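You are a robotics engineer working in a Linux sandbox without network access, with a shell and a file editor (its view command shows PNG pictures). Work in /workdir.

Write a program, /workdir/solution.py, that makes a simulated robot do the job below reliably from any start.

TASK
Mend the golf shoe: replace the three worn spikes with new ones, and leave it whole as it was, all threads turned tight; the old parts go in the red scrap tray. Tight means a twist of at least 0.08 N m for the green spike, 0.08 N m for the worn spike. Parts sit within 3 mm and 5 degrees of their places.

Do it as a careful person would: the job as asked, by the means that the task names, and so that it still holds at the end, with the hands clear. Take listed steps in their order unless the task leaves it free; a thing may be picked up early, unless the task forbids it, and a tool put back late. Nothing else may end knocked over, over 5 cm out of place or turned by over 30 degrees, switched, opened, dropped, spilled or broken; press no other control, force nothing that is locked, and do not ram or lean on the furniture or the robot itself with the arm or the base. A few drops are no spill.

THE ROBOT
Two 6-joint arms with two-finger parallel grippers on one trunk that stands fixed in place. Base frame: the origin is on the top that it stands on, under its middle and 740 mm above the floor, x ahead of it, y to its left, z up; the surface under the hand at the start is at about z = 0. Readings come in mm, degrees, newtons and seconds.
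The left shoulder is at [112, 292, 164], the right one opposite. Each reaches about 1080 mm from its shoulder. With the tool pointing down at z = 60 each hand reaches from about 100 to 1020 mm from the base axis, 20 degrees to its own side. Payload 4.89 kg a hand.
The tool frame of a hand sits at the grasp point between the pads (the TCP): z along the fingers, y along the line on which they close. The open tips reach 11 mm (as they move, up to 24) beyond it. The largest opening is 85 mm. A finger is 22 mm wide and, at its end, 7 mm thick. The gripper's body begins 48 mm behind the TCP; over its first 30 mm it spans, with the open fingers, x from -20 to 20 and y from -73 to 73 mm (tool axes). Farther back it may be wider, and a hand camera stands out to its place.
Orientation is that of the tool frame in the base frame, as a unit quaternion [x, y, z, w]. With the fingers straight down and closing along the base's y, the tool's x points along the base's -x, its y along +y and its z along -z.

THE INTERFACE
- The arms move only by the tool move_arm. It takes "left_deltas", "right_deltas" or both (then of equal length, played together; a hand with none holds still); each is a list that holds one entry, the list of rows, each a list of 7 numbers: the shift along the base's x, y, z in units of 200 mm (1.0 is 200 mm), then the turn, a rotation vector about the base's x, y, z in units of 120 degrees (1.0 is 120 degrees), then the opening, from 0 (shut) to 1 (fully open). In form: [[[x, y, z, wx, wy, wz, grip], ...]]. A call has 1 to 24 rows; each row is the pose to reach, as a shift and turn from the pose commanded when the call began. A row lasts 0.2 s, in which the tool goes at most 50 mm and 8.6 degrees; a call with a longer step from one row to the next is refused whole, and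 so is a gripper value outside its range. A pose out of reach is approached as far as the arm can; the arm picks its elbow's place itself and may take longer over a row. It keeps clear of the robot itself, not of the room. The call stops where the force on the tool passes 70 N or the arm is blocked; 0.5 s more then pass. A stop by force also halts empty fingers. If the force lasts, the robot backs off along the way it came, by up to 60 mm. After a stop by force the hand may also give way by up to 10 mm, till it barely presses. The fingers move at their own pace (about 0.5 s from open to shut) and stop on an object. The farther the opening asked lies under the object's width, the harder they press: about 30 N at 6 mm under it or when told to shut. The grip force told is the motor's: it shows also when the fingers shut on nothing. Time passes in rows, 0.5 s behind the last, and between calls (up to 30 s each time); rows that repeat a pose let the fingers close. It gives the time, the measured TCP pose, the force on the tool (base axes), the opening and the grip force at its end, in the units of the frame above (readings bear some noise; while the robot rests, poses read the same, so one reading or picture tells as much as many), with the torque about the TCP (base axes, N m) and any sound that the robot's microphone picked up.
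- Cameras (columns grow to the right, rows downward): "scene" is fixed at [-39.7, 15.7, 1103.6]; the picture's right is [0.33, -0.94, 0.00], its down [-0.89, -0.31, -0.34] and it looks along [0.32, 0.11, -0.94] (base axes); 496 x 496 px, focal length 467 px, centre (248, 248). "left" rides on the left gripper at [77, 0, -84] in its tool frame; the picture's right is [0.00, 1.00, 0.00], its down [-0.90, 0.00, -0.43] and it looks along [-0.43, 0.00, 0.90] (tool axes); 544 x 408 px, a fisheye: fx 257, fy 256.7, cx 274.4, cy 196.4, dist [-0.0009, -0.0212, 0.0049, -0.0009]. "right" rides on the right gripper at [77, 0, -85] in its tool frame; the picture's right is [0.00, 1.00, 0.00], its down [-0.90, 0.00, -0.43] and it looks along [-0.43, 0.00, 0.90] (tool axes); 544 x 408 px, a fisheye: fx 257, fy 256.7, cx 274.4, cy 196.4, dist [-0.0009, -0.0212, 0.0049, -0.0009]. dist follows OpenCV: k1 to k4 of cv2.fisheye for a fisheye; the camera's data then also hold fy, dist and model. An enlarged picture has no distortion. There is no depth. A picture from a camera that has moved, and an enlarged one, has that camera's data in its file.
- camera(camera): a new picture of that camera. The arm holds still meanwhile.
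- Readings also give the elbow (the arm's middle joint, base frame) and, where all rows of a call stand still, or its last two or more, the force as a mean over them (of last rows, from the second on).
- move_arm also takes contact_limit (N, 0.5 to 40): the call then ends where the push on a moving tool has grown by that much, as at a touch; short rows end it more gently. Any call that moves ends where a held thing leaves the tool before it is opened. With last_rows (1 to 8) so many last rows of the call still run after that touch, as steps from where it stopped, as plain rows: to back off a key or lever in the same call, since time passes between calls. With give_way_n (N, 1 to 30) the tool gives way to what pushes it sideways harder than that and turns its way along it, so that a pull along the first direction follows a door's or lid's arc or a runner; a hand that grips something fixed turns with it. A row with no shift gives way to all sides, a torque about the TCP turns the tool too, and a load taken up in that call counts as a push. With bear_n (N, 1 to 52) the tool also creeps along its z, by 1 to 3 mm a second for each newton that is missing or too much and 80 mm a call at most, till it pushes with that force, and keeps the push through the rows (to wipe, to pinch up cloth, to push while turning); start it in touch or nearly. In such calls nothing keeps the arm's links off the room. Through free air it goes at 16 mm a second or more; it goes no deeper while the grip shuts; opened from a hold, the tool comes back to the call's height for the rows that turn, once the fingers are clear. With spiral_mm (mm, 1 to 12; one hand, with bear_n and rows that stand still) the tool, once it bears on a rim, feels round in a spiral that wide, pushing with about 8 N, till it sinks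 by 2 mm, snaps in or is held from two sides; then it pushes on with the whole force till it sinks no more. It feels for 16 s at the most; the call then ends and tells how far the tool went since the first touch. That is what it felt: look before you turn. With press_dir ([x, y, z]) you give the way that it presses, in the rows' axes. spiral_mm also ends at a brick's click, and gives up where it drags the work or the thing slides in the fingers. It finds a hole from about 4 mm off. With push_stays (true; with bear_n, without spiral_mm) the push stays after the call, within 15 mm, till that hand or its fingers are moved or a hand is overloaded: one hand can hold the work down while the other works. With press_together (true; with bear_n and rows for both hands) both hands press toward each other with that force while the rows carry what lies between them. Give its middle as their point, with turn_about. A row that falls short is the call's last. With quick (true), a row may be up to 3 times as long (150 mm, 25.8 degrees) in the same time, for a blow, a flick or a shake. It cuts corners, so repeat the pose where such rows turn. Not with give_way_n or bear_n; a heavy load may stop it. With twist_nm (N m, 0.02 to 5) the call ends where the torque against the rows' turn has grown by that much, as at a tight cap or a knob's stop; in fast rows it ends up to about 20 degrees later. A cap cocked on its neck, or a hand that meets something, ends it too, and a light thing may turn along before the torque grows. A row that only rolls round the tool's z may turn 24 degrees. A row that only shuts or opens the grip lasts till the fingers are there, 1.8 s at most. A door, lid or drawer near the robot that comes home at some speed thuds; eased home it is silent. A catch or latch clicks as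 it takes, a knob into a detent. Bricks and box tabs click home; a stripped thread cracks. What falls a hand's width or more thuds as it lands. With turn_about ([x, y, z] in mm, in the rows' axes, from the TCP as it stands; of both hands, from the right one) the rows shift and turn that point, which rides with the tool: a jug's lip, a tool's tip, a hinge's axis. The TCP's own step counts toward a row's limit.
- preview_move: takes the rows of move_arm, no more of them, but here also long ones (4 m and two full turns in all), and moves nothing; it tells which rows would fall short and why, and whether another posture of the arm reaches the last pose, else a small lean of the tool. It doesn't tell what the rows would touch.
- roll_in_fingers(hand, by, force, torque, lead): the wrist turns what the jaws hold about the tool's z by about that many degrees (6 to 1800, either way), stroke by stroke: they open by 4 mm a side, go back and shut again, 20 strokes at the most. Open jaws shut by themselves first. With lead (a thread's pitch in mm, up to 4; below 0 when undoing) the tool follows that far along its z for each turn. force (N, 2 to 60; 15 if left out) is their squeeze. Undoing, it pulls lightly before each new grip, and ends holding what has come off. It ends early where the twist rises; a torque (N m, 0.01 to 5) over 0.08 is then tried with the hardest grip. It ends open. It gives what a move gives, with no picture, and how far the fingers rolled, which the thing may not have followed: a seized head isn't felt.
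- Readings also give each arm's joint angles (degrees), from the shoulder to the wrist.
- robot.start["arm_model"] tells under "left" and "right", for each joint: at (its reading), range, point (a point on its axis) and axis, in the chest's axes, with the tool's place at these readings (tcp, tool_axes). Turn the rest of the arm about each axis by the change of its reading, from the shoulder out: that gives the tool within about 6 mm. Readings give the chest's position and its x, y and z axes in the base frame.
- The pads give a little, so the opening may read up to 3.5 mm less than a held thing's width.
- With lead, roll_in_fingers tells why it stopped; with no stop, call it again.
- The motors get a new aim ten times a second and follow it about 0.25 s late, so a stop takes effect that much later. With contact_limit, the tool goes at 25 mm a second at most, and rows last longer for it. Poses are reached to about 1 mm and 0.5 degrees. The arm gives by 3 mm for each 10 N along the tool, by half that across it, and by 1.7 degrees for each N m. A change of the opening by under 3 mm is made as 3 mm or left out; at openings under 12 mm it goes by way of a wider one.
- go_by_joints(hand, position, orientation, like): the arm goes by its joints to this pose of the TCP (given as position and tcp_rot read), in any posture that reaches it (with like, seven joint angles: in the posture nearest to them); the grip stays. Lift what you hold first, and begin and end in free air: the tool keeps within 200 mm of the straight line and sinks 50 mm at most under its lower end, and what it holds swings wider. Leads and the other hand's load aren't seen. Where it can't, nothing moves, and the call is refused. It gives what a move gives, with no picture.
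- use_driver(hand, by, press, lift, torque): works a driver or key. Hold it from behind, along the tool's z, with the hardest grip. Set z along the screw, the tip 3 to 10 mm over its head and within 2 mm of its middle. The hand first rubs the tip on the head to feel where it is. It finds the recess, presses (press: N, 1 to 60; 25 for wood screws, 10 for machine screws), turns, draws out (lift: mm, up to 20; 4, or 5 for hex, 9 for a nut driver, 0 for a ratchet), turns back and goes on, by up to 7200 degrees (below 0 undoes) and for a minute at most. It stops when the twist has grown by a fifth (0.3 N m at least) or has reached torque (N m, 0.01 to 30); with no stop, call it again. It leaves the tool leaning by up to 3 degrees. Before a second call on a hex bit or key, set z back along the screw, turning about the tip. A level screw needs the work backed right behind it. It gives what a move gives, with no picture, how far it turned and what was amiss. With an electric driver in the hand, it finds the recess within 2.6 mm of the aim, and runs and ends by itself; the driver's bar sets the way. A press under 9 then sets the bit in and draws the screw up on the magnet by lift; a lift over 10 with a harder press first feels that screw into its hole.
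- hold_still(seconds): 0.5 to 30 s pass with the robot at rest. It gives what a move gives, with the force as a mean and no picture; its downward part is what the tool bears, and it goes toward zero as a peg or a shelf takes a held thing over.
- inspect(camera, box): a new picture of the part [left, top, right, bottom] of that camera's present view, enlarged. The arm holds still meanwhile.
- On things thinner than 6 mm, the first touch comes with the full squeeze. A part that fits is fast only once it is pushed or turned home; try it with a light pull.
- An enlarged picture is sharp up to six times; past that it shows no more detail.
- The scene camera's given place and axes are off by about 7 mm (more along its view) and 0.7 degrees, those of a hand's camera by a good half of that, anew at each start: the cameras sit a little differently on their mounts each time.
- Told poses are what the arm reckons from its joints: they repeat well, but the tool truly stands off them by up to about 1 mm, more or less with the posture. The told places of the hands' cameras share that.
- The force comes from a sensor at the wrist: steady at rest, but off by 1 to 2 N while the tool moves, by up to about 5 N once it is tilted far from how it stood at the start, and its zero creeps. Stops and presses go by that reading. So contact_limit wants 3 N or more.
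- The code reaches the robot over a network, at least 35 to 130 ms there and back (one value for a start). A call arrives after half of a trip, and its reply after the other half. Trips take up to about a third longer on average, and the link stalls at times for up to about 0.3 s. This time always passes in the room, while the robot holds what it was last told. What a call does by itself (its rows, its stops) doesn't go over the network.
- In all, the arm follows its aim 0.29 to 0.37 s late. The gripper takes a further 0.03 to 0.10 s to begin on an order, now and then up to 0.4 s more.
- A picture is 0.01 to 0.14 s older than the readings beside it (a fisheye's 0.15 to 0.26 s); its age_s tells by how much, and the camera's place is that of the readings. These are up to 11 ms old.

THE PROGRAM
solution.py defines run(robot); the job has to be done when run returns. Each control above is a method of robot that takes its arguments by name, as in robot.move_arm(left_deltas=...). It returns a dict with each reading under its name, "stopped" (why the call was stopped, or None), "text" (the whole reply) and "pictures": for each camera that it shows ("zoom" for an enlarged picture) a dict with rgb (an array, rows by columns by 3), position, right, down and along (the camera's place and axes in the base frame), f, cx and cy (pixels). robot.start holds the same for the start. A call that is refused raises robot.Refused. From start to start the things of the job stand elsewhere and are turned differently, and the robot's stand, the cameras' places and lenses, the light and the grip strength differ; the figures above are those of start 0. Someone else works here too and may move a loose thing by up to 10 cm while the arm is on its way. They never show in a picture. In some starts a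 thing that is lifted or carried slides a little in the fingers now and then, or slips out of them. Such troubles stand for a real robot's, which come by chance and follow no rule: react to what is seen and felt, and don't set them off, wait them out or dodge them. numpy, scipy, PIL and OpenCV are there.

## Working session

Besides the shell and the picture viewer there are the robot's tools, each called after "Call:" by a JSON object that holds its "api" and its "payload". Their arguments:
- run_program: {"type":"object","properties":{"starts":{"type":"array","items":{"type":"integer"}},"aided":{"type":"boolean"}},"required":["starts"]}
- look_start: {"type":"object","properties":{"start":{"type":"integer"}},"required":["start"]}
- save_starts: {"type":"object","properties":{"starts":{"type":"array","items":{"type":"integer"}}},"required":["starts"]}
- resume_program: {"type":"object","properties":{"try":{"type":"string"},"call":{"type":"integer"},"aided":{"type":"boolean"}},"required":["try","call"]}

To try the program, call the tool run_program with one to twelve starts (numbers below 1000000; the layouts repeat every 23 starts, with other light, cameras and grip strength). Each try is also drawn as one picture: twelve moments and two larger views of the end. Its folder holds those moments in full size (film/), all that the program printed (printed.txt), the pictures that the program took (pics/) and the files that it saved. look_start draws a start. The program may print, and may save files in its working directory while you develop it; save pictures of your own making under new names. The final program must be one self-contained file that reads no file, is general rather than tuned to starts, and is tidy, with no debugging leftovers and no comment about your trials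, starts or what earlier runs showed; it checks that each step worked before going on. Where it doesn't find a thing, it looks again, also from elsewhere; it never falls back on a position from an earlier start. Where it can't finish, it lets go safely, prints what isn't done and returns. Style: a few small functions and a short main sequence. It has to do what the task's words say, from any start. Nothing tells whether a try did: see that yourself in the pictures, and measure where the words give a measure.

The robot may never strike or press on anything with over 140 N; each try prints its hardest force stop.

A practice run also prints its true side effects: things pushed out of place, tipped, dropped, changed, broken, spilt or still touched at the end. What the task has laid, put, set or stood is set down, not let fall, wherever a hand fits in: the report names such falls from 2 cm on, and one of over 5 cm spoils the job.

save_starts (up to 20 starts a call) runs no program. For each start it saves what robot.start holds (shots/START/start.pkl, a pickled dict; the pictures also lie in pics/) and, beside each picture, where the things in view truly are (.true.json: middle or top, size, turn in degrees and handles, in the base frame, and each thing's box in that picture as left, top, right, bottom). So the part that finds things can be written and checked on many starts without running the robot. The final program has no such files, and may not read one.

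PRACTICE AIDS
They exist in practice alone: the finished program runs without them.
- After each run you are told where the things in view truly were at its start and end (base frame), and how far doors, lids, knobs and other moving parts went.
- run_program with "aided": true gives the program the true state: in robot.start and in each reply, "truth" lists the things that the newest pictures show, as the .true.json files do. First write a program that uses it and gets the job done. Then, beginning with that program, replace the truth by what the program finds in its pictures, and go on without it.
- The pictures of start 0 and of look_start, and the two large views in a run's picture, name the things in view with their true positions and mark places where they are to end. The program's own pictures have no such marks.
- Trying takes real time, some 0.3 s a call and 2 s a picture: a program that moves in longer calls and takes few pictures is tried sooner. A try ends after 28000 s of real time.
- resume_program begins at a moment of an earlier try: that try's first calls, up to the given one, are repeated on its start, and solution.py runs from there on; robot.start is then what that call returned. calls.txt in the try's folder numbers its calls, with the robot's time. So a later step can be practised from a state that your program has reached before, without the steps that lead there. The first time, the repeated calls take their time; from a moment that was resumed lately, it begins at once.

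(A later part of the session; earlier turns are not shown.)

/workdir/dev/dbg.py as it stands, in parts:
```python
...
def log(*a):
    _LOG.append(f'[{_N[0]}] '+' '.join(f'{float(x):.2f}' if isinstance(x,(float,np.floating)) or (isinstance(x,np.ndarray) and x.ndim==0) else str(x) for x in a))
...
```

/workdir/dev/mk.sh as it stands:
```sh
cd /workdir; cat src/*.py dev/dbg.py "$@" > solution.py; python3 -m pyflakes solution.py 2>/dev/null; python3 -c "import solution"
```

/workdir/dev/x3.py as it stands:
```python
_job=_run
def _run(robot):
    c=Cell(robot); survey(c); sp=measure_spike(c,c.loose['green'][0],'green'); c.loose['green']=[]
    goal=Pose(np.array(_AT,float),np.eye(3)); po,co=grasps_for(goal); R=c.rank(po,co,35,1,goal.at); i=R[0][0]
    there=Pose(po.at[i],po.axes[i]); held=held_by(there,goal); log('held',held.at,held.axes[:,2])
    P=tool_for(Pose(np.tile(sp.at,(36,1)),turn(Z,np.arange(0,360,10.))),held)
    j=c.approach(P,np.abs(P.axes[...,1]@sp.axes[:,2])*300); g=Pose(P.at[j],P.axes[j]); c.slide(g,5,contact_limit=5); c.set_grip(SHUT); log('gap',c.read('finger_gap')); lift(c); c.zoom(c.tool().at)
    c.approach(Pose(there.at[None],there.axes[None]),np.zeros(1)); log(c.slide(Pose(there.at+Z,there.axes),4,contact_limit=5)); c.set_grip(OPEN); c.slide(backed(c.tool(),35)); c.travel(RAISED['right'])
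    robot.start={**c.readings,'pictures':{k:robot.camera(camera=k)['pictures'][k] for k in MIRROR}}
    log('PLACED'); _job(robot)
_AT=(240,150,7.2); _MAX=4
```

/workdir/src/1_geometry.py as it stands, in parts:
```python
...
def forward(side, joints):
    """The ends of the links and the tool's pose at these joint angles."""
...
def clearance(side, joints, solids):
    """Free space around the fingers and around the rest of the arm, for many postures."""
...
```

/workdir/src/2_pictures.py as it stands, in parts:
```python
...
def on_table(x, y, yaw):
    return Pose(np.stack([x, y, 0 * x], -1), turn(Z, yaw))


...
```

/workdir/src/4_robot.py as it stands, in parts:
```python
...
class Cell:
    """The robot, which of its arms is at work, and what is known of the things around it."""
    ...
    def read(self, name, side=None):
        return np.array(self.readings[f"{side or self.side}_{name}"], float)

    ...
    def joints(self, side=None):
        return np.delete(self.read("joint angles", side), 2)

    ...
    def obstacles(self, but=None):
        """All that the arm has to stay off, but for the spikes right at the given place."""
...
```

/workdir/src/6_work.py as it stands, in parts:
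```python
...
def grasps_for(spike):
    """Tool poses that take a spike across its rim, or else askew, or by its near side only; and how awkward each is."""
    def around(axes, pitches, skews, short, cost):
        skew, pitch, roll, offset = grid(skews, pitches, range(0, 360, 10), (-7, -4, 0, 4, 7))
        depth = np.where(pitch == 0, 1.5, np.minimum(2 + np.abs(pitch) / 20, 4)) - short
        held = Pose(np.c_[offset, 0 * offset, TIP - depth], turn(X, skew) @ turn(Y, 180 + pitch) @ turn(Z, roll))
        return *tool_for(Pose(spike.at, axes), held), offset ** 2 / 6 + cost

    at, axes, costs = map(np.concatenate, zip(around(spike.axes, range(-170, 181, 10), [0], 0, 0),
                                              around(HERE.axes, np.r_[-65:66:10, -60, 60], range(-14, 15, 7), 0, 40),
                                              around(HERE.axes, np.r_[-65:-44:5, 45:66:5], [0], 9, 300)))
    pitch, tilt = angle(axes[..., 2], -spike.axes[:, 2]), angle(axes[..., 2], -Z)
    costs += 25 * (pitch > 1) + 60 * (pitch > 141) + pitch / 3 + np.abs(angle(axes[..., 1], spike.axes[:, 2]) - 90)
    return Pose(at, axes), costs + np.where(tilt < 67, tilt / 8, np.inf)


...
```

Call:
{"api": "resume_program", "payload": {"try": "runs/022_start12", "call": 409}}

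```text
start 12: the program ran to its end; ended at 1267 s after 191 calls; force stops 0; side effects: none; picture: runs/027_start12/film.png
truly, at the start (base frame, mm): green spike middle [255.0, -56.0, 141.0], turned -90.0 degrees; green spike middle [287.0, 222.0, 8.0], turned -90.0 degrees; green spike middle [193.0, 271.0, 8.0], turned -16.0 degrees; green spike middle [207.0, 66.0, 141.0], turned -90.0 degrees; green spike middle [259.0, 116.0, 141.0], turned -90.0 degrees; green spike middle [119.0, 148.0, 8.0], turned -178.0 degrees; green spike middle [228.0, 166.0, 141.0], turned -90.0 degrees; worn spike middle [215.0, -56.0, 141.0], turned -90.0 degrees; worn spike middle [258.0, 66.0, 141.0], turned -90.0 degrees; worn spike middle [202.0, 116.0, 141.0], turned -90.0 degrees; red scrap tray top [310.0, -220.0, 4.0], turned -90.0 degrees; leaflet middle [493.0, 425.0, 133.0], turned -88.0 degrees; spike holder middle [300.0, 320.0, 9.0], turned -90.0 degrees; red scrap tray middle [310.0, -220.0, 13.0], turned -90.0 degrees
truly, at the end (base frame, mm): green spike middle [255.0, -56.0, 141.0], turned -90.0 degrees; green spike middle [258.0, 66.0, 141.0], turned 35.0 degrees; green spike middle [202.0, 116.0, 141.0], turned -72.0 degrees; green spike middle [207.0, 66.0, 141.0], turned -90.0 degrees; green spike middle [259.0, 116.0, 141.0], turned -90.0 degrees; green spike middle [215.0, -56.0, 141.0], turned -5.0 degrees; green spike middle [228.0, 166.0, 141.0], turned -90.0 degrees; worn spike middle [309.0, -180.0, 12.0], turned -134.0 degrees; worn spike middle [309.0, -260.0, 12.0], turned -135.0 degrees; worn spike middle [310.0, -220.0, 12.0], turned -75.0 degrees; red scrap tray top [310.0, -220.0, 4.0], turned -90.0 degrees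; red scrap tray middle [310.0, -220.0, 13.0], turned -90.0 degrees
[191] The shoe is mended.
```

```bash
cd /workdir && cut -c1-160 runs/027_start12/log.txt | head -40
```

```text
[33] calibration 6 [-2.6 -0.8  4.4  0.6  0.  -0.1 -3.6 -3.  60. ] 0.18
[46] survey 4 gggggge [] G [ 476. -122.    9.] W
[53] measured [ 479.3 -119.7    7.2] tilt 27.60 miss 0.15
[53] held [-4.   0.  28.3] [ 0.9  0.  -0.4]
[60] gap 0.00
[68] None
[75] PLACED
[105] calibration 6 [-2.4 -1.3  4.1  0.4 -0.  -0.1 -3.6 -3.3 60.2] 0.10
[118] survey 4 gggggge [] G [ 462. -116.    9.] W
[124] measured [ 462.3 -113.8    6.7] tilt 26.45 miss 0.19
[126] grasp [ 4.  -0.  21.8] pitch 0.00 skew 0.00 tilt 26.45
[127] recheck 0.29
[132] gap 23.90 [ 0.8 -0.6  1. ]
[134] carry [ 442. -123.   64.] [362. -56. 200.] [212. -56. 202.]
[141] circle socket 0.97 [-0.1  0.1]
[143] held [ 4.1  0.6 22. ] [  1.2   0.1 -57. ] miss 0.07
[145] insert [ 0.5 -0.5 -0.1] [1.1 0.8 0.6]
[148] sunk -2.60 tips 2.20 pull True 0.10 [-1.   3.3 -0.9]
[153] circle head 0.78 [-1.1  0.2]
[157] sole touch 0.40 [0.5 0.1 0.4]
[161] tighten the twist at the wrist rose to the torque asked for 18.00 [-1.3  0.6 26.4] [46.9 46.6] [ 0.6 -0.3 -0.2]
[165] circle head 0.78 [-0.9  0.1]
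[169] sole touch 0.10 [ 1.2 -0.1  0.9]
[173] tighten the twist at the wrist rose to the torque asked for 0.00 [-0.9  0.3 25.3] [47.1 24.1] [-0.1 -0.3 -0.4]
[175] circle head 0.80 [-1.2  0.3]
[189] survey 4 ggggggg [] G W
[191] ## The shoe is mended.
[191] cpu 36.59
```

```bash
cd /workdir && sed -i 's/\[0\], 9, 300/[0], 5, 200/' src/6_work.py && sed -i 's/_AT=(240,150,7.2)/_AT=(243,148,7.2)/' dev/x3.py && sh dev/mk.sh dev/x3.py
```

```text
(no output)
```

Call:
{"api": "resume_program", "payload": {"try": "runs/022_start12", "call": 409}}

```text
start 12: the program crashed; ended at 989 s after 53 calls; force stops 0; side effects: none; picture: runs/028_start12/film.png
truly, at the start (base frame, mm): green spike middle [255.0, -56.0, 141.0], turned -90.0 degrees; green spike middle [287.0, 222.0, 8.0], turned -90.0 degrees; green spike middle [193.0, 271.0, 8.0], turned -16.0 degrees; green spike middle [207.0, 66.0, 141.0], turned -90.0 degrees; green spike middle [259.0, 116.0, 141.0], turned -90.0 degrees; green spike middle [119.0, 148.0, 8.0], turned -178.0 degrees; green spike middle [228.0, 166.0, 141.0], turned -90.0 degrees; worn spike middle [215.0, -56.0, 141.0], turned -90.0 degrees; worn spike middle [258.0, 66.0, 141.0], turned -90.0 degrees; worn spike middle [202.0, 116.0, 141.0], turned -90.0 degrees; red scrap tray top [310.0, -220.0, 4.0], turned -90.0 degrees; leaflet middle [493.0, 425.0, 133.0], turned -88.0 degrees; spike holder middle [300.0, 320.0, 9.0], turned -90.0 degrees; red scrap tray middle [310.0, -220.0, 13.0], turned -90.0 degrees
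truly, at the end (base frame, mm): green spike middle [255.0, -56.0, 141.0], turned -90.0 degrees; green spike middle [258.0, 66.0, 141.0], turned 35.0 degrees; green spike middle [202.0, 116.0, 141.0], turned -72.0 degrees; green spike middle [207.0, 66.0, 141.0], turned -90.0 degrees; green spike middle [259.0, 116.0, 141.0], turned -90.0 degrees; green spike middle [479.0, -120.0, 8.0], turned 133.0 degrees; green spike middle [228.0, 166.0, 141.0], turned -90.0 degrees; worn spike middle [309.0, -180.0, 12.0], turned -134.0 degrees; worn spike middle [309.0, -260.0, 12.0], turned -135.0 degrees; worn spike middle [310.0, -220.0, 12.0], turned -75.0 degrees; red scrap tray top [310.0, -220.0, 4.0], turned -90.0 degrees; red scrap tray middle [310.0, -220.0, 13.0], turned -90.0 degrees
Traceback (most recent call last):
  File "solution.py", line 1223, in run
    try: _run(_R(robot))
         ~~~~^^^^^^^^^^^
  File "solution.py", line 1230, in _run
    goal=Pose(np.array(_AT,float),np.eye(3)); po,co=grasps_for(goal); R=c.rank(po,co,35,1,goal.at); i=R[0][0]
                                                                                                      ~^^^
IndexError: list index out of range
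```

```bash
cd /workdir && cut -c1-160 runs/028_start12/log.txt | grep -v -e circle -e tighten -e "sole t" | head -30
```

```text
[33] calibration 6 [-2.3 -1.1  4.4  0.5 -0.  -0.1 -3.6 -2.7 -0.1] 0.14
[46] survey 4 gggggge [] G [ 476. -122.    9.] W
[53] measured [ 479.2 -119.9    7.9] tilt 27.76 miss 0.18
[53] cpu 15.23
```

```bash
cd /workdir && sed -i 's/_AT=(243,148,7.2)/_AT=(243,156,7.2)/' dev/x3.py && sh dev/mk.sh dev/x3.py
```

```text
(no output)
```

Call:
{"api": "resume_program", "payload": {"try": "runs/022_start12", "call": 409}}

```text
start 12: the program crashed; ended at 1007 s after 58 calls; force stops 0; side effects: none; picture: runs/029_start12/film.png
truly, at the start (base frame, mm): green spike middle [255.0, -56.0, 141.0], turned -90.0 degrees; green spike middle [287.0, 222.0, 8.0], turned -90.0 degrees; green spike middle [193.0, 271.0, 8.0], turned -16.0 degrees; green spike middle [207.0, 66.0, 141.0], turned -90.0 degrees; green spike middle [259.0, 116.0, 141.0], turned -90.0 degrees; green spike middle [119.0, 148.0, 8.0], turned -178.0 degrees; green spike middle [228.0, 166.0, 141.0], turned -90.0 degrees; worn spike middle [215.0, -56.0, 141.0], turned -90.0 degrees; worn spike middle [258.0, 66.0, 141.0], turned -90.0 degrees; worn spike middle [202.0, 116.0, 141.0], turned -90.0 degrees; red scrap tray top [310.0, -220.0, 4.0], turned -90.0 degrees; leaflet middle [493.0, 425.0, 133.0], turned -88.0 degrees; spike holder middle [300.0, 320.0, 9.0], turned -90.0 degrees; red scrap tray middle [310.0, -220.0, 13.0], turned -90.0 degrees
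truly, at the end (base frame, mm): green spike middle [255.0, -56.0, 141.0], turned -90.0 degrees; green spike middle [258.0, 66.0, 141.0], turned 35.0 degrees; green spike middle [202.0, 116.0, 141.0], turned -72.0 degrees; green spike middle [207.0, 66.0, 141.0], turned -90.0 degrees; green spike middle [259.0, 116.0, 141.0], turned -90.0 degrees; green spike middle [479.0, -120.0, 8.0], turned 133.0 degrees; green spike middle [228.0, 166.0, 141.0], turned -90.0 degrees; worn spike middle [309.0, -180.0, 12.0], turned -134.0 degrees; worn spike middle [309.0, -260.0, 12.0], turned -135.0 degrees; worn spike middle [310.0, -220.0, 12.0], turned -75.0 degrees; red scrap tray top [310.0, -220.0, 4.0], turned -90.0 degrees; red scrap tray middle [310.0, -220.0, 13.0], turned -90.0 degrees
Traceback (most recent call last):
  File "solution.py", line 1223, in run
    try: _run(_R(robot))
         ~~~~^^^^^^^^^^^
  File "solution.py", line 1233, in _run
    j=c.approach(P,np.abs(P.axes[...,1]@sp.axes[:,2])*300); g=Pose(P.at[j],P.axes[j]); c.slide(g,5,contact_limit=5); c.set_grip(SHUT); log('gap',c.read('finger_gap')); lift(c); c.zoom(c.tool().at)
  File "solution.py", line 698, in approach
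    if self.travel(before, [there], but):
       ~~~~~~~~~~~^^^^^^^^^^^^^^^^^^^^^^
  File "solution.py", line 678, in travel
    raise Setback(f"the arm was held up ({self.readings['stopped']})")
<run_path>.Setback: the arm was held up (stopped in row 11 (right hand): the arm was blocked (forearm on something outside); the commanded pose is now the measured one)
```

```bash
cd /workdir && cut -c1-160 runs/029_start12/log.txt | grep -v -e circle -e tighten -e "sole t" | head -30
```

```text
[33] calibration 6 [-3.  -1.   4.4  0.5  0.2 -0.1 -3.5 -2.9 60.1] 0.10
[46] survey 4 gggggge [] G [ 476. -120.    9.] W
[53] measured [ 479.  -119.9    8.1] tilt 27.25 miss 0.08
[53] held [-7.   0.  19.3] [ 0.9  0.1 -0.4]
[58] STOP stopped in row 11 (right hand): the arm was blocked (forearm [500.2, -83.2, 72.1]
[58] cpu 16.00
```

```bash
cd /workdir && cat > dev/x2.py <<'E'
def _run(robot):
    c=Cell(robot); c.side='right'; q=c.joints(); log(q); log(forward('right',q)[0]); log(c.read('elbow'),c.read('force'))
    c.things={'walls':on_table(*np.array([228.,166,0]))}; log(clearance('right',q[None],c.obstacles())); robot.camera(camera='scene')
E
sh dev/mk.sh dev/x2.py; tail -2 runs/029_start12/calls.txt
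```

```text
466 1003.2 s move_arm
467 1006.7 s move_arm
```

Call:
{"api": "resume_program", "payload": {"try": "runs/029_start12", "call": 467}}

```text
start 12: the program ran to its end; ended at 1007 s after 3 calls; force stops 0; side effects: none; picture: runs/030_start12/film.png
truly, at the start (base frame, mm): green spike middle [255.0, -56.0, 141.0], turned -90.0 degrees; green spike middle [287.0, 222.0, 8.0], turned -90.0 degrees; green spike middle [193.0, 271.0, 8.0], turned -16.0 degrees; green spike middle [207.0, 66.0, 141.0], turned -90.0 degrees; green spike middle [259.0, 116.0, 141.0], turned -90.0 degrees; green spike middle [119.0, 148.0, 8.0], turned -178.0 degrees; green spike middle [228.0, 166.0, 141.0], turned -90.0 degrees; worn spike middle [215.0, -56.0, 141.0], turned -90.0 degrees; worn spike middle [258.0, 66.0, 141.0], turned -90.0 degrees; worn spike middle [202.0, 116.0, 141.0], turned -90.0 degrees; red scrap tray top [310.0, -220.0, 4.0], turned -90.0 degrees; leaflet middle [493.0, 425.0, 133.0], turned -88.0 degrees; spike holder middle [300.0, 320.0, 9.0], turned -90.0 degrees; red scrap tray middle [310.0, -220.0, 13.0], turned -90.0 degrees
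truly, at the end (base frame, mm): green spike middle [255.0, -56.0, 141.0], turned -90.0 degrees; green spike middle [258.0, 66.0, 141.0], turned 35.0 degrees; green spike middle [202.0, 116.0, 141.0], turned -72.0 degrees; green spike middle [207.0, 66.0, 141.0], turned -90.0 degrees; green spike middle [259.0, 116.0, 141.0], turned -90.0 degrees; green spike middle [479.0, -120.0, 8.0], turned 133.0 degrees; green spike middle [228.0, 166.0, 141.0], turned -90.0 degrees; worn spike middle [309.0, -180.0, 12.0], turned -134.0 degrees; worn spike middle [309.0, -260.0, 12.0], turned -135.0 degrees; worn spike middle [310.0, -220.0, 12.0], turned -75.0 degrees; red scrap tray top [310.0, -220.0, 4.0], turned -90.0 degrees; red scrap tray middle [310.0, -220.0, 13.0], turned -90.0 degrees
```

```bash
cd /workdir && cat runs/030_start12/log.txt; python3 - <<'E'
import cv2
im=cv2.imread('/workdir/runs/029_start12/film.png')[600:]; cv2.imwrite('/workdir/dev/a.png',im)
E
```

```text
[2] [ 28.6  52.4  59.3  52.2 101.6  -8.3]
[2] [[  60.  -420.     0. ]
 [  60.  -420.   164. ]
 [  -6.1 -298.8  164. ]
 [ 289.6 -137.7  423.3]
 [ 352.3 -252.7  423.3]
 [ 672.1  -78.3  278.4]
 [ 611.3   33.2  278.4]
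 [ 655.8   57.5  192.2]]
[2] [ 352. -253.  424.] [-0.2  0.1 -2.1]
[2] (array([50.2]), array([30.9]))
[3] cpu 0.05
```

View /workdir/dev/a.png

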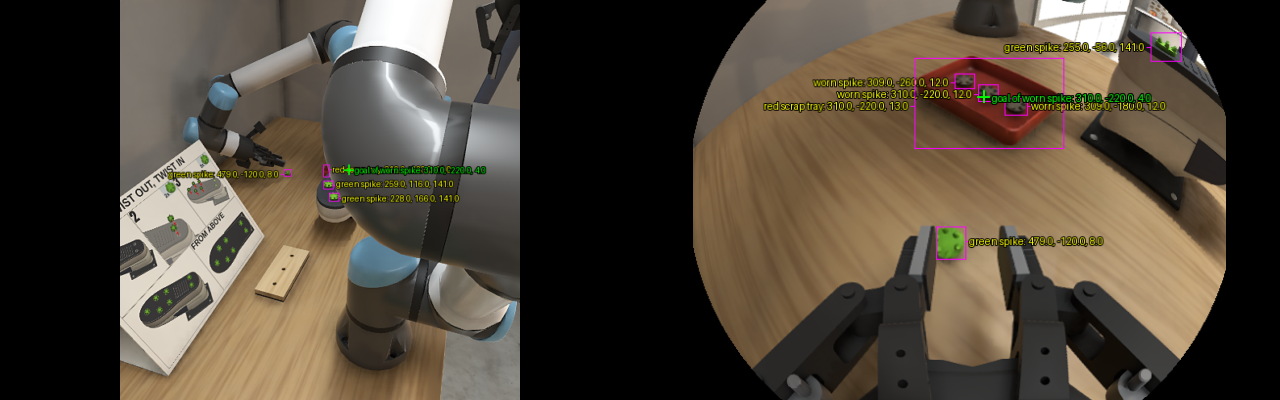

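```bash
cd /workdir && wc -l src/*.py && cat src/1_geometry.py src/4_robot.py
```

```text
  276 src/1_geometry.py
  217 src/2_pictures.py
   86 src/3_spikes.py
  146 src/4_robot.py
  191 src/5_looking.py
  278 src/6_work.py
 1194 total
"""Mend the golf shoe: worn spikes out and into the scrap tray, new ones in and tight.

Lengths are in mm and angles in degrees, in the base frame unless said otherwise.
The right arm does the work; the left one only passes it spikes that it can't get at.
Every round begins with a look at the scene and does the next thing that is missing,
so a mishap only costs a round.
"""
from collections import namedtuple
from contextlib import suppress
from itertools import permutations, product

import cv2
import numpy as np
from scipy.ndimage import map_coordinates
from scipy.optimize import least_squares
from scipy.sparse.csgraph import dijkstra
from scipy.spatial.transform import Rotation

X, Y, Z = np.eye(3)

# A spike's frame is in the middle of its disc, with z from the stud to the prongs.
STUD_END = 7.0
PITCH = 4.0
TORQUE = 0.16
WORN_COUNT = 3
TRAY_FLOOR = 4.0
# The shoe's frame is on the table under the toe's socket, with y toward the toe.
SOLE = 138.0
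SEATED = SOLE + 2.0
SOCKETS = np.array([(0, 0), (31, -50), (-26, -50), (30, -100), (-21, -100), (27, -222), (-13, -222)], float)

OPEN, SHUT = 32.0, 0.0
TIP = 23.3
STANDOFF = 35.0
ROUNDS, ATTEMPTS = 50, 4
MIRROR = {"right": 1.0, "left": -1.0}
PARKED = {"right": (-5, -30, 110, 80, 90, 0), "left": (90, -35, 88, 53, 90, 0)}
RAISED = {"right": (30, -5, 85, 80, 90, 0), "left": (0, -30, 88, 58, 90, 0)}
JOINT_RANGE = np.array([(-165, 165), (-90, 105), (14, 160), (-60, 265), (22, 158), (-172, 172)])

Pose = namedtuple("Pose", "at axes")
Solid = namedtuple("Solid", "at axes half radius")
HERE = Pose(np.zeros(3), np.eye(3))


class Setback(Exception):
    """A step did not work out; the scene has to be looked at again."""


# ---------------------------------------------------------------- geometry

def norm(vectors):
    return np.linalg.norm(vectors, axis=-1)


def unit(vectors):
    return vectors / norm(vectors)[..., None]


def turn_by(vector):
    return Rotation.from_rotvec(vector, degrees=True).as_matrix()


def turn(axis, angles):
    return turn_by(np.multiply.outer(angles, axis))


def turn_onto(direction, goal):
    return Rotation.align_vectors(goal, direction)[0].as_matrix()


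def turn_between(start, end):
    return Rotation.from_matrix(end @ np.swapaxes(start, -1, -2)).as_rotvec(degrees=True)


def angle(a, b):
    return np.degrees(np.arccos(np.clip(np.sum(unit(a) * unit(b), -1), -1, 1)))


def downward(yaw):
    return turn(Z, yaw) @ np.diag([-1.0, 1.0, -1.0])


def grid(*values):
    """All combinations of the values, one array for each argument."""
    return np.array(list(product(*values)), float).T


def place(pose, points):
    """Points of a frame (or of many frames) in the frame above."""
    return pose.at[..., None, :] + np.asarray(points, float) @ np.swapaxes(pose.axes, -1, -2)


def backed(pose, distance):
    return Pose(pose.at - distance * pose.axes[..., 2], pose.axes)


def held_by(tool, spike):
    """A spike's pose in the tool frame."""
    return Pose((spike.at - tool.at) @ tool.axes, tool.axes.T @ spike.axes)


def tool_for(spike, held):
    """The tool pose that brings a spike, held at `held` in the tool frame, to `spike`."""
    axes = spike.axes @ np.swapaxes(held.axes, -1, -2)
    return Pose(spike.at - (axes @ held.at[..., None])[..., 0], axes)


def block(at, half, radius=0.0, axes=np.eye(3)):
    """A box whose outline in x and y is widened by the radius."""
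    return Solid(np.array(at, float), axes, np.array(half, float), radius)


def rod(start, end, radius):
    start, end = np.array(start, float), np.array(end, float)
    return block((start + end) / 2, (0, 0, norm(end - start) / 2 + radius), radius, turn_onto(Z, end - start))


def distance_to(solids, points):
    nearest = np.full(np.shape(points)[:-1], np.inf)
    for solid in solids:
        x, y, z = np.moveaxis(np.abs((points - solid.at) @ solid.axes) - solid.half, -1, 0)
        nearest = np.minimum(nearest, corner_distance(corner_distance(x, y) - solid.radius, z))
    return nearest


def corner_distance(a, b):
    return np.sqrt(np.maximum(a, 0) ** 2 + np.maximum(b, 0) ** 2) + np.minimum(np.maximum(a, b), 0)


def cone(start, start_radius, end, end_radius):
    ring = turn(Z, np.arange(0, 360, 15)) @ X
    return np.vstack([start + start_radius * ring, end + end_radius * ring])


SPIKES = {kind: np.array([cone(-2 * Z, 12, 2 * Z, 12), cone(-STUD_END * Z, 3.3, -2 * Z, 3.8)]
                         + [cone((9, 0, 2), 3, *tip) @ turn(Z, a) for a in range(0, 360, 60)])
          for kind, tip in (("green", ((10.25, 0, 6.9), 1.4)), ("worn", ((9.7, 0, 4.8), 2.1)))}
SQUARELY = Pose((TIP - 1.5) * Z, turn(Y, 180))
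TABLE = [block((0, 0, -50), (2000, 2000, 50))]
MAST = [block((0, 0, 50), (0, 0, 50), 55), block((-18, 0, 105), (103, 38, 25)), rod((-10, 0, 105), (-112, 0, 900), 32)]
SHAPES = {
    "unseen": [block((550, 400, 0), (220, 500, 280)), block((200, 0, 0), (120, 200, 130)),
               block((740, 0, 0), (100, 2000, 2000)), block((0, -670, 0), (2000, 100, 2000))],
    "walls": [block((620, 0, 0), (100, 2000, 2000)), block((0, -930, 0), (2000, 100, 2000))],
    "shoe": [block((0, -17, 111), (0, 0, 27), 50), block((3, -65, 106), (0, 15, 32), 54), block((3, -60, 72), (0, 30, 14), 38),
             block((7, -155, 90), (0, 63, 48), 45), block((7, -180, 21), (0, 38, 21), 45), block((0, -178, 4), (53, 80, 4))],
    "tray": [block((0, y, 12), (76, 5, 14)) for y in (-51, 51)] + [block((x, 0, 12), (5, 56, 14)) for x in (-71, 71)],
    "holder": [block((0, 0, 9), (80, 35, 9), 1)],
    "leaflet": [block((-22, 0, 132), (8, 218, 158), axes=turn(Y, 30)), block((-15, 0, 0), (90, 212, 3)),
                block((20, 0, 70), (85, 140, 70))],
}


# ---------------------------------------------------------------- the arm's shape

FINGERS = np.array([(x, s * y, z) for s in (-1, 1) for x, y, z in
                    [*product((-11, 11), (12, 23.5), (TIP, 18, 12, 6, 0, -7, -14)), *product((-4, 4), (12, 23.5), (TIP,)),
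                     *product((-7, 7), (29.5,), (16, 8, 0, -8))]])
HAND_BALLS = np.array([(x, s * y, z, r) for s in (-1, 1) for x, y, z, r in
                       [(0, 28, -22, 17), (0, 40, -28, 17), (0, 46, -48, 20), (0, 54, -72, 20), (0, 22, -45, 22),
                        (0, 20, -75, 25), (-48, 9, -93, 12), (-48, 9, -114, 12)]]
                      + [(0, 0, -125, 43), (0, 0, -160, 41), (0, 0, -200, 43), (80, 0, -100, 26), (50, 0, -115, 12)], float)
LINK_RADII = (63, 65, 55, 62, 45, 50, 50)
LINK_BALLS = [(link, (i + 1) / count) for link, count in enumerate((0, 1, 8, 2, 8, 2, 2)) for i in range(count)]


def arm_plane(side, heading):
    """The arm's base, and the level directions along and across its plane."""
    y = MIRROR[side] * Y
    cos, sin = np.cos(heading), np.sin(heading)
    return 60 * X - 420 * y, cos * X + sin * y, cos * y - sin * X


def forward(side, joints):
    """The ends of the links and the tool's pose at these joint angles."""
    heading, lift, elbow, wrist, lean, roll = np.moveaxis(np.radians(joints), -1, 0)[..., None]
    base, out, across = arm_plane(side, heading)
    upper, fore, up, ahead = (np.sin(a) * out + np.cos(a) * Z for a in
                              (lift, lift + elbow, lift + elbow - wrist, lift + elbow - wrist + np.pi / 2))
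    links = [0 * out, 0 * out + 164 * Z, 138 * across, 425 * upper, -131 * across, 392 * fore, 127 * across, 100 * ahead]
    ends = base + np.cumsum(np.stack(links, -2), -2)
    z = np.cos(lean) * across - np.sin(lean) * up
    x = np.sin(roll) * (np.sin(lean) * across + np.cos(lean) * up) - np.cos(roll) * ahead
    return ends, Pose(ends[..., -1, :] + 242 * z, np.stack([x, np.cross(z, x), z], -1))


def inverse(side, pose):
    """Joint angles for tool poses, elbow up; NaN where there are none."""
    x, z = pose.axes[..., 0], pose.axes[..., 2]
    centre = pose.at - 242 * z - 164 * Z - arm_plane(side, 0.0)[0]
    reach = norm(centre[..., :2])
    with np.errstate(invalid="ignore"):
        heading = np.arctan2(MIRROR[side] * centre[..., 1], centre[..., 0]) - np.arcsin(134 / reach)
        _, out, across = arm_plane(side, heading[..., None])
        lean = np.arccos(np.sum(z * across, -1))
        pitch = np.arctan2(-np.sum(z * out, -1), -z[..., 2])
        ahead = np.cos(pitch)[..., None] * out - np.sin(pitch)[..., None] * Z
        centre = centre - 100 * ahead
        far, high = np.sum(centre * out, -1), centre[..., 2]
        elbow = np.arccos((far ** 2 + high ** 2 - 425 ** 2 - 392 ** 2) / (2 * 425 * 392))
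        lift = np.arctan2(far, high) - np.arctan2(392 * np.sin(elbow), 425 + 392 * np.cos(elbow))
        roll = np.arctan2(np.sum(x * across, -1), -np.sum(x * ahead, -1) * np.sin(lean))
    joints = np.degrees(np.stack([heading, lift, elbow, lift + elbow - pitch, lean, roll], -1))
    fits = (reach > 180) & np.all((joints > JOINT_RANGE[:, 0]) & (joints < JOINT_RANGE[:, 1]), -1)
    return np.where(fits[..., None], joints, np.nan)


def arm_solids(side, joints):
    ends, tool = forward(side, joints)
    hand = block(backed(tool, 70).at, (0, 0, 105), 115, tool.axes)
    foot = block(ends[0], (0, 0, 50), 78)
    return [rod(*link) for link in zip(ends, [*ends[1:], hand.at], (*LINK_RADII, 50))] + [hand, foot]


def clearance(side, joints, solids):
    """Free space around the fingers and around the rest of the arm, for many postures."""
    ends, tool = forward(side, joints)
    links = np.stack([ends[:, i] + part * (ends[:, i + 1] - ends[:, i]) for i, part in LINK_BALLS], 1)
    balls = np.concatenate([links, place(tool, HAND_BALLS[:, :3])], 1)
    radii = np.array([LINK_RADII[i] for i, _ in LINK_BALLS] + list(HAND_BALLS[:, 3]))
    body = (distance_to(solids, balls) - radii).min(1)
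    wrist, hand = len(LINK_BALLS) - 3, len(LINK_BALLS)
    for link, first in ((0, wrist), (1, wrist), (2, wrist), (4, hand)):
        offsets, line = balls[:, first:] - ends[:, link, None], (ends[:, link + 1] - ends[:, link])[:, None]
        part = np.clip(np.sum(offsets * line, -1) / np.sum(line * line, -1), 0, 1)
        body = np.minimum(body, (norm(offsets - part[..., None] * line) - radii[first:]).min(1) - LINK_RADII[link] - 5)
    return distance_to(solids, place(tool, FINGERS)).min(1), body


def between(start, end, slowness=1):
    """Postures from one to another, in steps that each fit into a row."""
    change = np.abs(np.subtract(end, start))
    pitch = abs(np.dot(np.subtract(end, start), (0, 1, 1, -1, 0, 0)))
    rows = max((change[[0, 4, 5]].sum() + pitch) / 8, slowness * np.dot(change, (16, 16, 10, 5, 4, 0)) / 70)
    return np.linspace(start, end, int(rows) + 3)[1:]


def waypoints(side, ends, loaded):
    """Postures above and behind the ends of a way; with a load also beside its high end, to climb there."""
    poses = []
    for end in ends:
        tool = forward(side, end)[1]
        spots = [(backed(tool, back).at, height) for back, height in ((0, 200), (0, 330), (70, 0), (150, 0), (150, 250))]
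        poses += [Pose(np.r_[at[:2], max(at[2], height)], tool.axes) for at, height in spots]
        poses.append(Pose(np.r_[tool.at[:2], 200], turn_onto(tool.axes[:, 2], -Z) @ tool.axes))
        if loaded and tool.at[2] > SOLE:
            around = tool.at + 150 * turn(Z, np.arange(0, 360, 45)) @ X
            poses += [Pose(np.r_[at[:2], height], tool.axes) for at, height in product(around, (70, 200))]
    postures = [inverse(side, pose) for pose in poses]
    return [np.array(RAISED[side], float)] + [posture for posture in postures if np.isfinite(posture).all()]


def find_route(side, start, goal, solids, loaded):
    """Postures to pass on a free way to the goal, or None. A load is kept low over the table where it can be."""
    least = min(3.0, np.min(clearance(side, np.array([start, goal]), solids)) - 0.5)

    def cost(a, b):
        postures = between(a, b)
        tool, room = forward(side, postures)[1], np.minimum(*clearance(side, postures, solids))
        if room.min() < least or not np.allclose(inverse(side, tool), postures, atol=1):
            return np.inf
        carried = loaded * norm(tool.at[-1] - forward(side, a)[1].at) * np.mean(tool.at[:, 2] ** 2) / 5e4
        return 3 + len(postures) + np.sum(np.maximum(20 - room, 0) ** 2) / 5 + carried

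    if cost(start, goal) < len(between(start, goal)) + 6:
        return [start, goal]
    stops = [start, goal, *waypoints(side, (start, goal), loaded)]
    costs = [[cost(a, b) if i < j else np.inf for j, b in enumerate(stops)] for i, a in enumerate(stops)]
    following = dijkstra(np.array(costs), directed=False, indices=1, return_predecessors=True)[1]
    order = [0]
    while following[order[-1]] >= 0:
        order.append(following[order[-1]])
    return [stops[i] for i in order] if order[-1] == 1 else None


# ---------------------------------------------------------------- the robot in its cell

class Cell:
    """The robot, which of its arms is at work, and what is known of the things around it."""

    def __init__(self, robot):
        self.robot, self.readings = robot, robot.start
        self.side, self.grip = "left", OPEN
        self.things = {"unseen": HERE}
        self.loose = {"green": [], "worn": []}
        self.sockets, self.tight, self.failures = [], set(), []
        self.mounts = {side: np.zeros(6) for side in MIRROR}
        self.dice = np.random.default_rng(0)

    def read(self, name, side=None):
        return np.array(self.readings[f"{side or self.side}_{name}"], float)

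    def tool(self):
        return Pose(self.read("position"), Rotation.from_quat(self.read("tcp_rot")).as_matrix())

    def joints(self, side=None):
        return np.delete(self.read("joint angles", side), 2)

    def holding(self):
        return self.grip == SHUT and self.read("finger_gap") > 3

    def shapes(self, *names):
        return [Solid(place(pose, [solid.at])[0], pose.axes @ solid.axes, solid.half, solid.radius)
                for name, pose in self.things.items() if name in names for solid in SHAPES[name]]

    def obstacles(self, but=None):
        """All that the arm has to stay off, but for the spikes right at the given place."""
        other = "left" if self.side == "right" else "right"
        spikes = [(at, 20) for at in self.loose["green"] + self.loose["worn"]]
        if "shoe" in self.things:
            spikes += [(at, 45) for at in socket_places(self.things["shoe"])]
        return (TABLE + MAST + self.shapes(*SHAPES) + arm_solids(other, self.joints(other))
                + [block(at, (0, 0, 10), 13) for at, near in spikes if but is None or norm(at - but) > near])

    def rows(self, poses):
        """The argument of a call that leads through the poses; its turns carry on past half a turn."""
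        here = self.tool()
        turns = turn_between(here.axes, poses.axes)
        for earlier, later in zip(turns, turns[1:]):
            if norm(later - earlier) > 180:
                later -= 360 * unit(later)
        rows = np.c_[(poses.at - here.at) / 200, turns / 120, np.full(len(turns), self.grip / 85)]
        return {f"{self.side}_deltas": [rows.tolist()]}

    def send(self, poses, **options):
        """Run one call through the poses; returns why it was stopped, if it was."""
        held = self.holding()
        self.readings = self.robot.move_arm(**self.rows(poses), **options)
        if held and not self.holding():
            raise Setback("the spike slipped out of the fingers")
        return self.readings["stopped"]

    def slide(self, goal, step=12.0, rest=0, **options):
        """Go a short way in a straight line, then stand for `rest` rows."""
        here = self.tool()
        shift, twist = goal.at - here.at, turn_between(here.axes, goal.axes)
        count = int(min(max(norm(shift) / step, norm(twist) / 5) + 1, 24 - rest))
        parts = np.minimum(np.arange(1, count + rest + 1) / count, 1)[:, None]
        return self.send(Pose(here.at + parts * shift, turn_by(parts * twist) @ here.axes), **options)

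    def swing(self, start, centre, by, **options):
        """Turn the tool from a pose about the upright through a centre."""
        for twists in np.array_split(turn(Z, np.linspace(0, by, 36)), 2):
            if self.send(Pose(centre + twists @ (start.at - centre), twists @ start.axes), **options):
                break

    def settle(self, goal):
        for _ in range(3):
            self.slide(goal, rest=2)
            if norm(self.tool().at - goal.at) < 0.35:
                break

        self.grip, self.readings = opening, {**self.readings, f"{self.side}_finger_gap": 0}
        self.slide(self.tool(), rest=3)

    def allows(self, postures):
        """Whether the robot agrees that the arm gets through these postures."""
        poses = forward(self.side, postures[np.unique(np.linspace(len(postures) - 1, 0, 24).astype(int))])[1]
        return "fall short" not in self.robot.preview_move(**self.rows(poses))["text"]

    def travel(self, goal, then=(), but=None):
        """Go to a posture from which the postures `then` are in reach; False if there is no way."""
        stops = find_route(self.side, self.joints(), np.array(goal, float), self.obstacles(but), self.holding())
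        legs = [between(a, b, 3 if self.holding() else 1) for a, b in zip(stops, stops[1:])] if stops else []
        if self.holding() and stops: log("carry", *[forward(self.side, stop)[1].at.round() for stop in stops])
        if not legs or not self.allows(np.vstack([*legs, *then])):
            return False
        legs[-1] = np.vstack([legs[-1], goal, goal])
        for leg in legs:
            for postures in np.array_split(leg, len(leg) // 21 + 1):
                poses = forward(self.side, postures)[1]
                if self.send(poses) or norm(self.tool().at - poses.at[-1]) > 10:
                    raise Setback(f"the arm was held up ({self.readings['stopped']})")
        return True

    def rank(self, poses, costs, standoff, room, but):
        """The tool poses that are free and in reach, best first: (index, posture before, posture there)."""
        before, there = inverse(self.side, backed(poses, standoff)), inverse(self.side, poses)
        above_table = place(poses, FINGERS)[..., 2].min(1) > room - 2
        kept = np.flatnonzero(np.isfinite(costs) & above_table & (np.abs(there - before).max(1) < 30))
        fingers, body = np.min([clearance(self.side, postures[kept], self.obstacles(but))
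                                for postures in ((before, there) if standoff else (there,))], 0)
        free = (fingers > room - 2) & (body > room + 3)
        cramped = 40 * np.maximum(room - fingers, 0) + 30 * room / np.maximum(fingers, room) + 150 / np.maximum(body, room)
        costs = costs[kept] + cramped + norm(before[kept] - self.joints()) / 30 + self.dice.uniform(0, 4, len(kept))
        return [(index, before[index], there[index]) for index in kept[free][np.argsort(costs[free])]]

    def approach(self, poses, costs, standoff=STANDOFF, room=1.0, but=None):
        """Go to just before the best of many tool poses, and return its index."""
        refused = []
        for index, before, there in self.rank(poses, costs, standoff, room, but):
            if len(refused) < 12 and all(norm(before - posture) > 20 for posture in refused):
                if self.travel(before, [there], but):
                    return index
                refused.append(before)
        raise Setback("there is no free way to the place")

    def use(self, side):
        """Park the arm at work, if the other one is wanted."""
        if side != self.side and not self.travel(PARKED[self.side]):
            raise Setback(f"there is no way to park the {self.side} arm")
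        self.side = side

    def lens(self, tool):
        """Where the hand's camera is told to be at a tool pose (or at many)."""
        start = self.robot.start
        first, axes = View(start["pictures"][self.side]), Rotation.from_quat(start[f"{self.side}_tcp_rot"]).as_matrix()
        offset = (first.at - start[f"{self.side}_position"]) @ axes
        return Pose(tool.at + tool.axes @ offset, tool.axes @ axes.T @ first.axes)

    def look(self):
        return View(self.robot.camera(camera=self.side)["pictures"][self.side], self.mounts[self.side])

    def zoom(self, point, half=45):
        whole = View(self.robot.start["pictures"][self.side], self.mounts[self.side], self.lens(self.tool()))
        centre = np.clip(whole.pixels(point), half, np.array(whole.rgb.shape[1::-1]) - half).astype(int)
        box = np.r_[centre - half, centre + half].tolist()
        return View(self.robot.inspect(camera=self.side, box=box)["pictures"]["zoom"], self.mounts[self.side])
```

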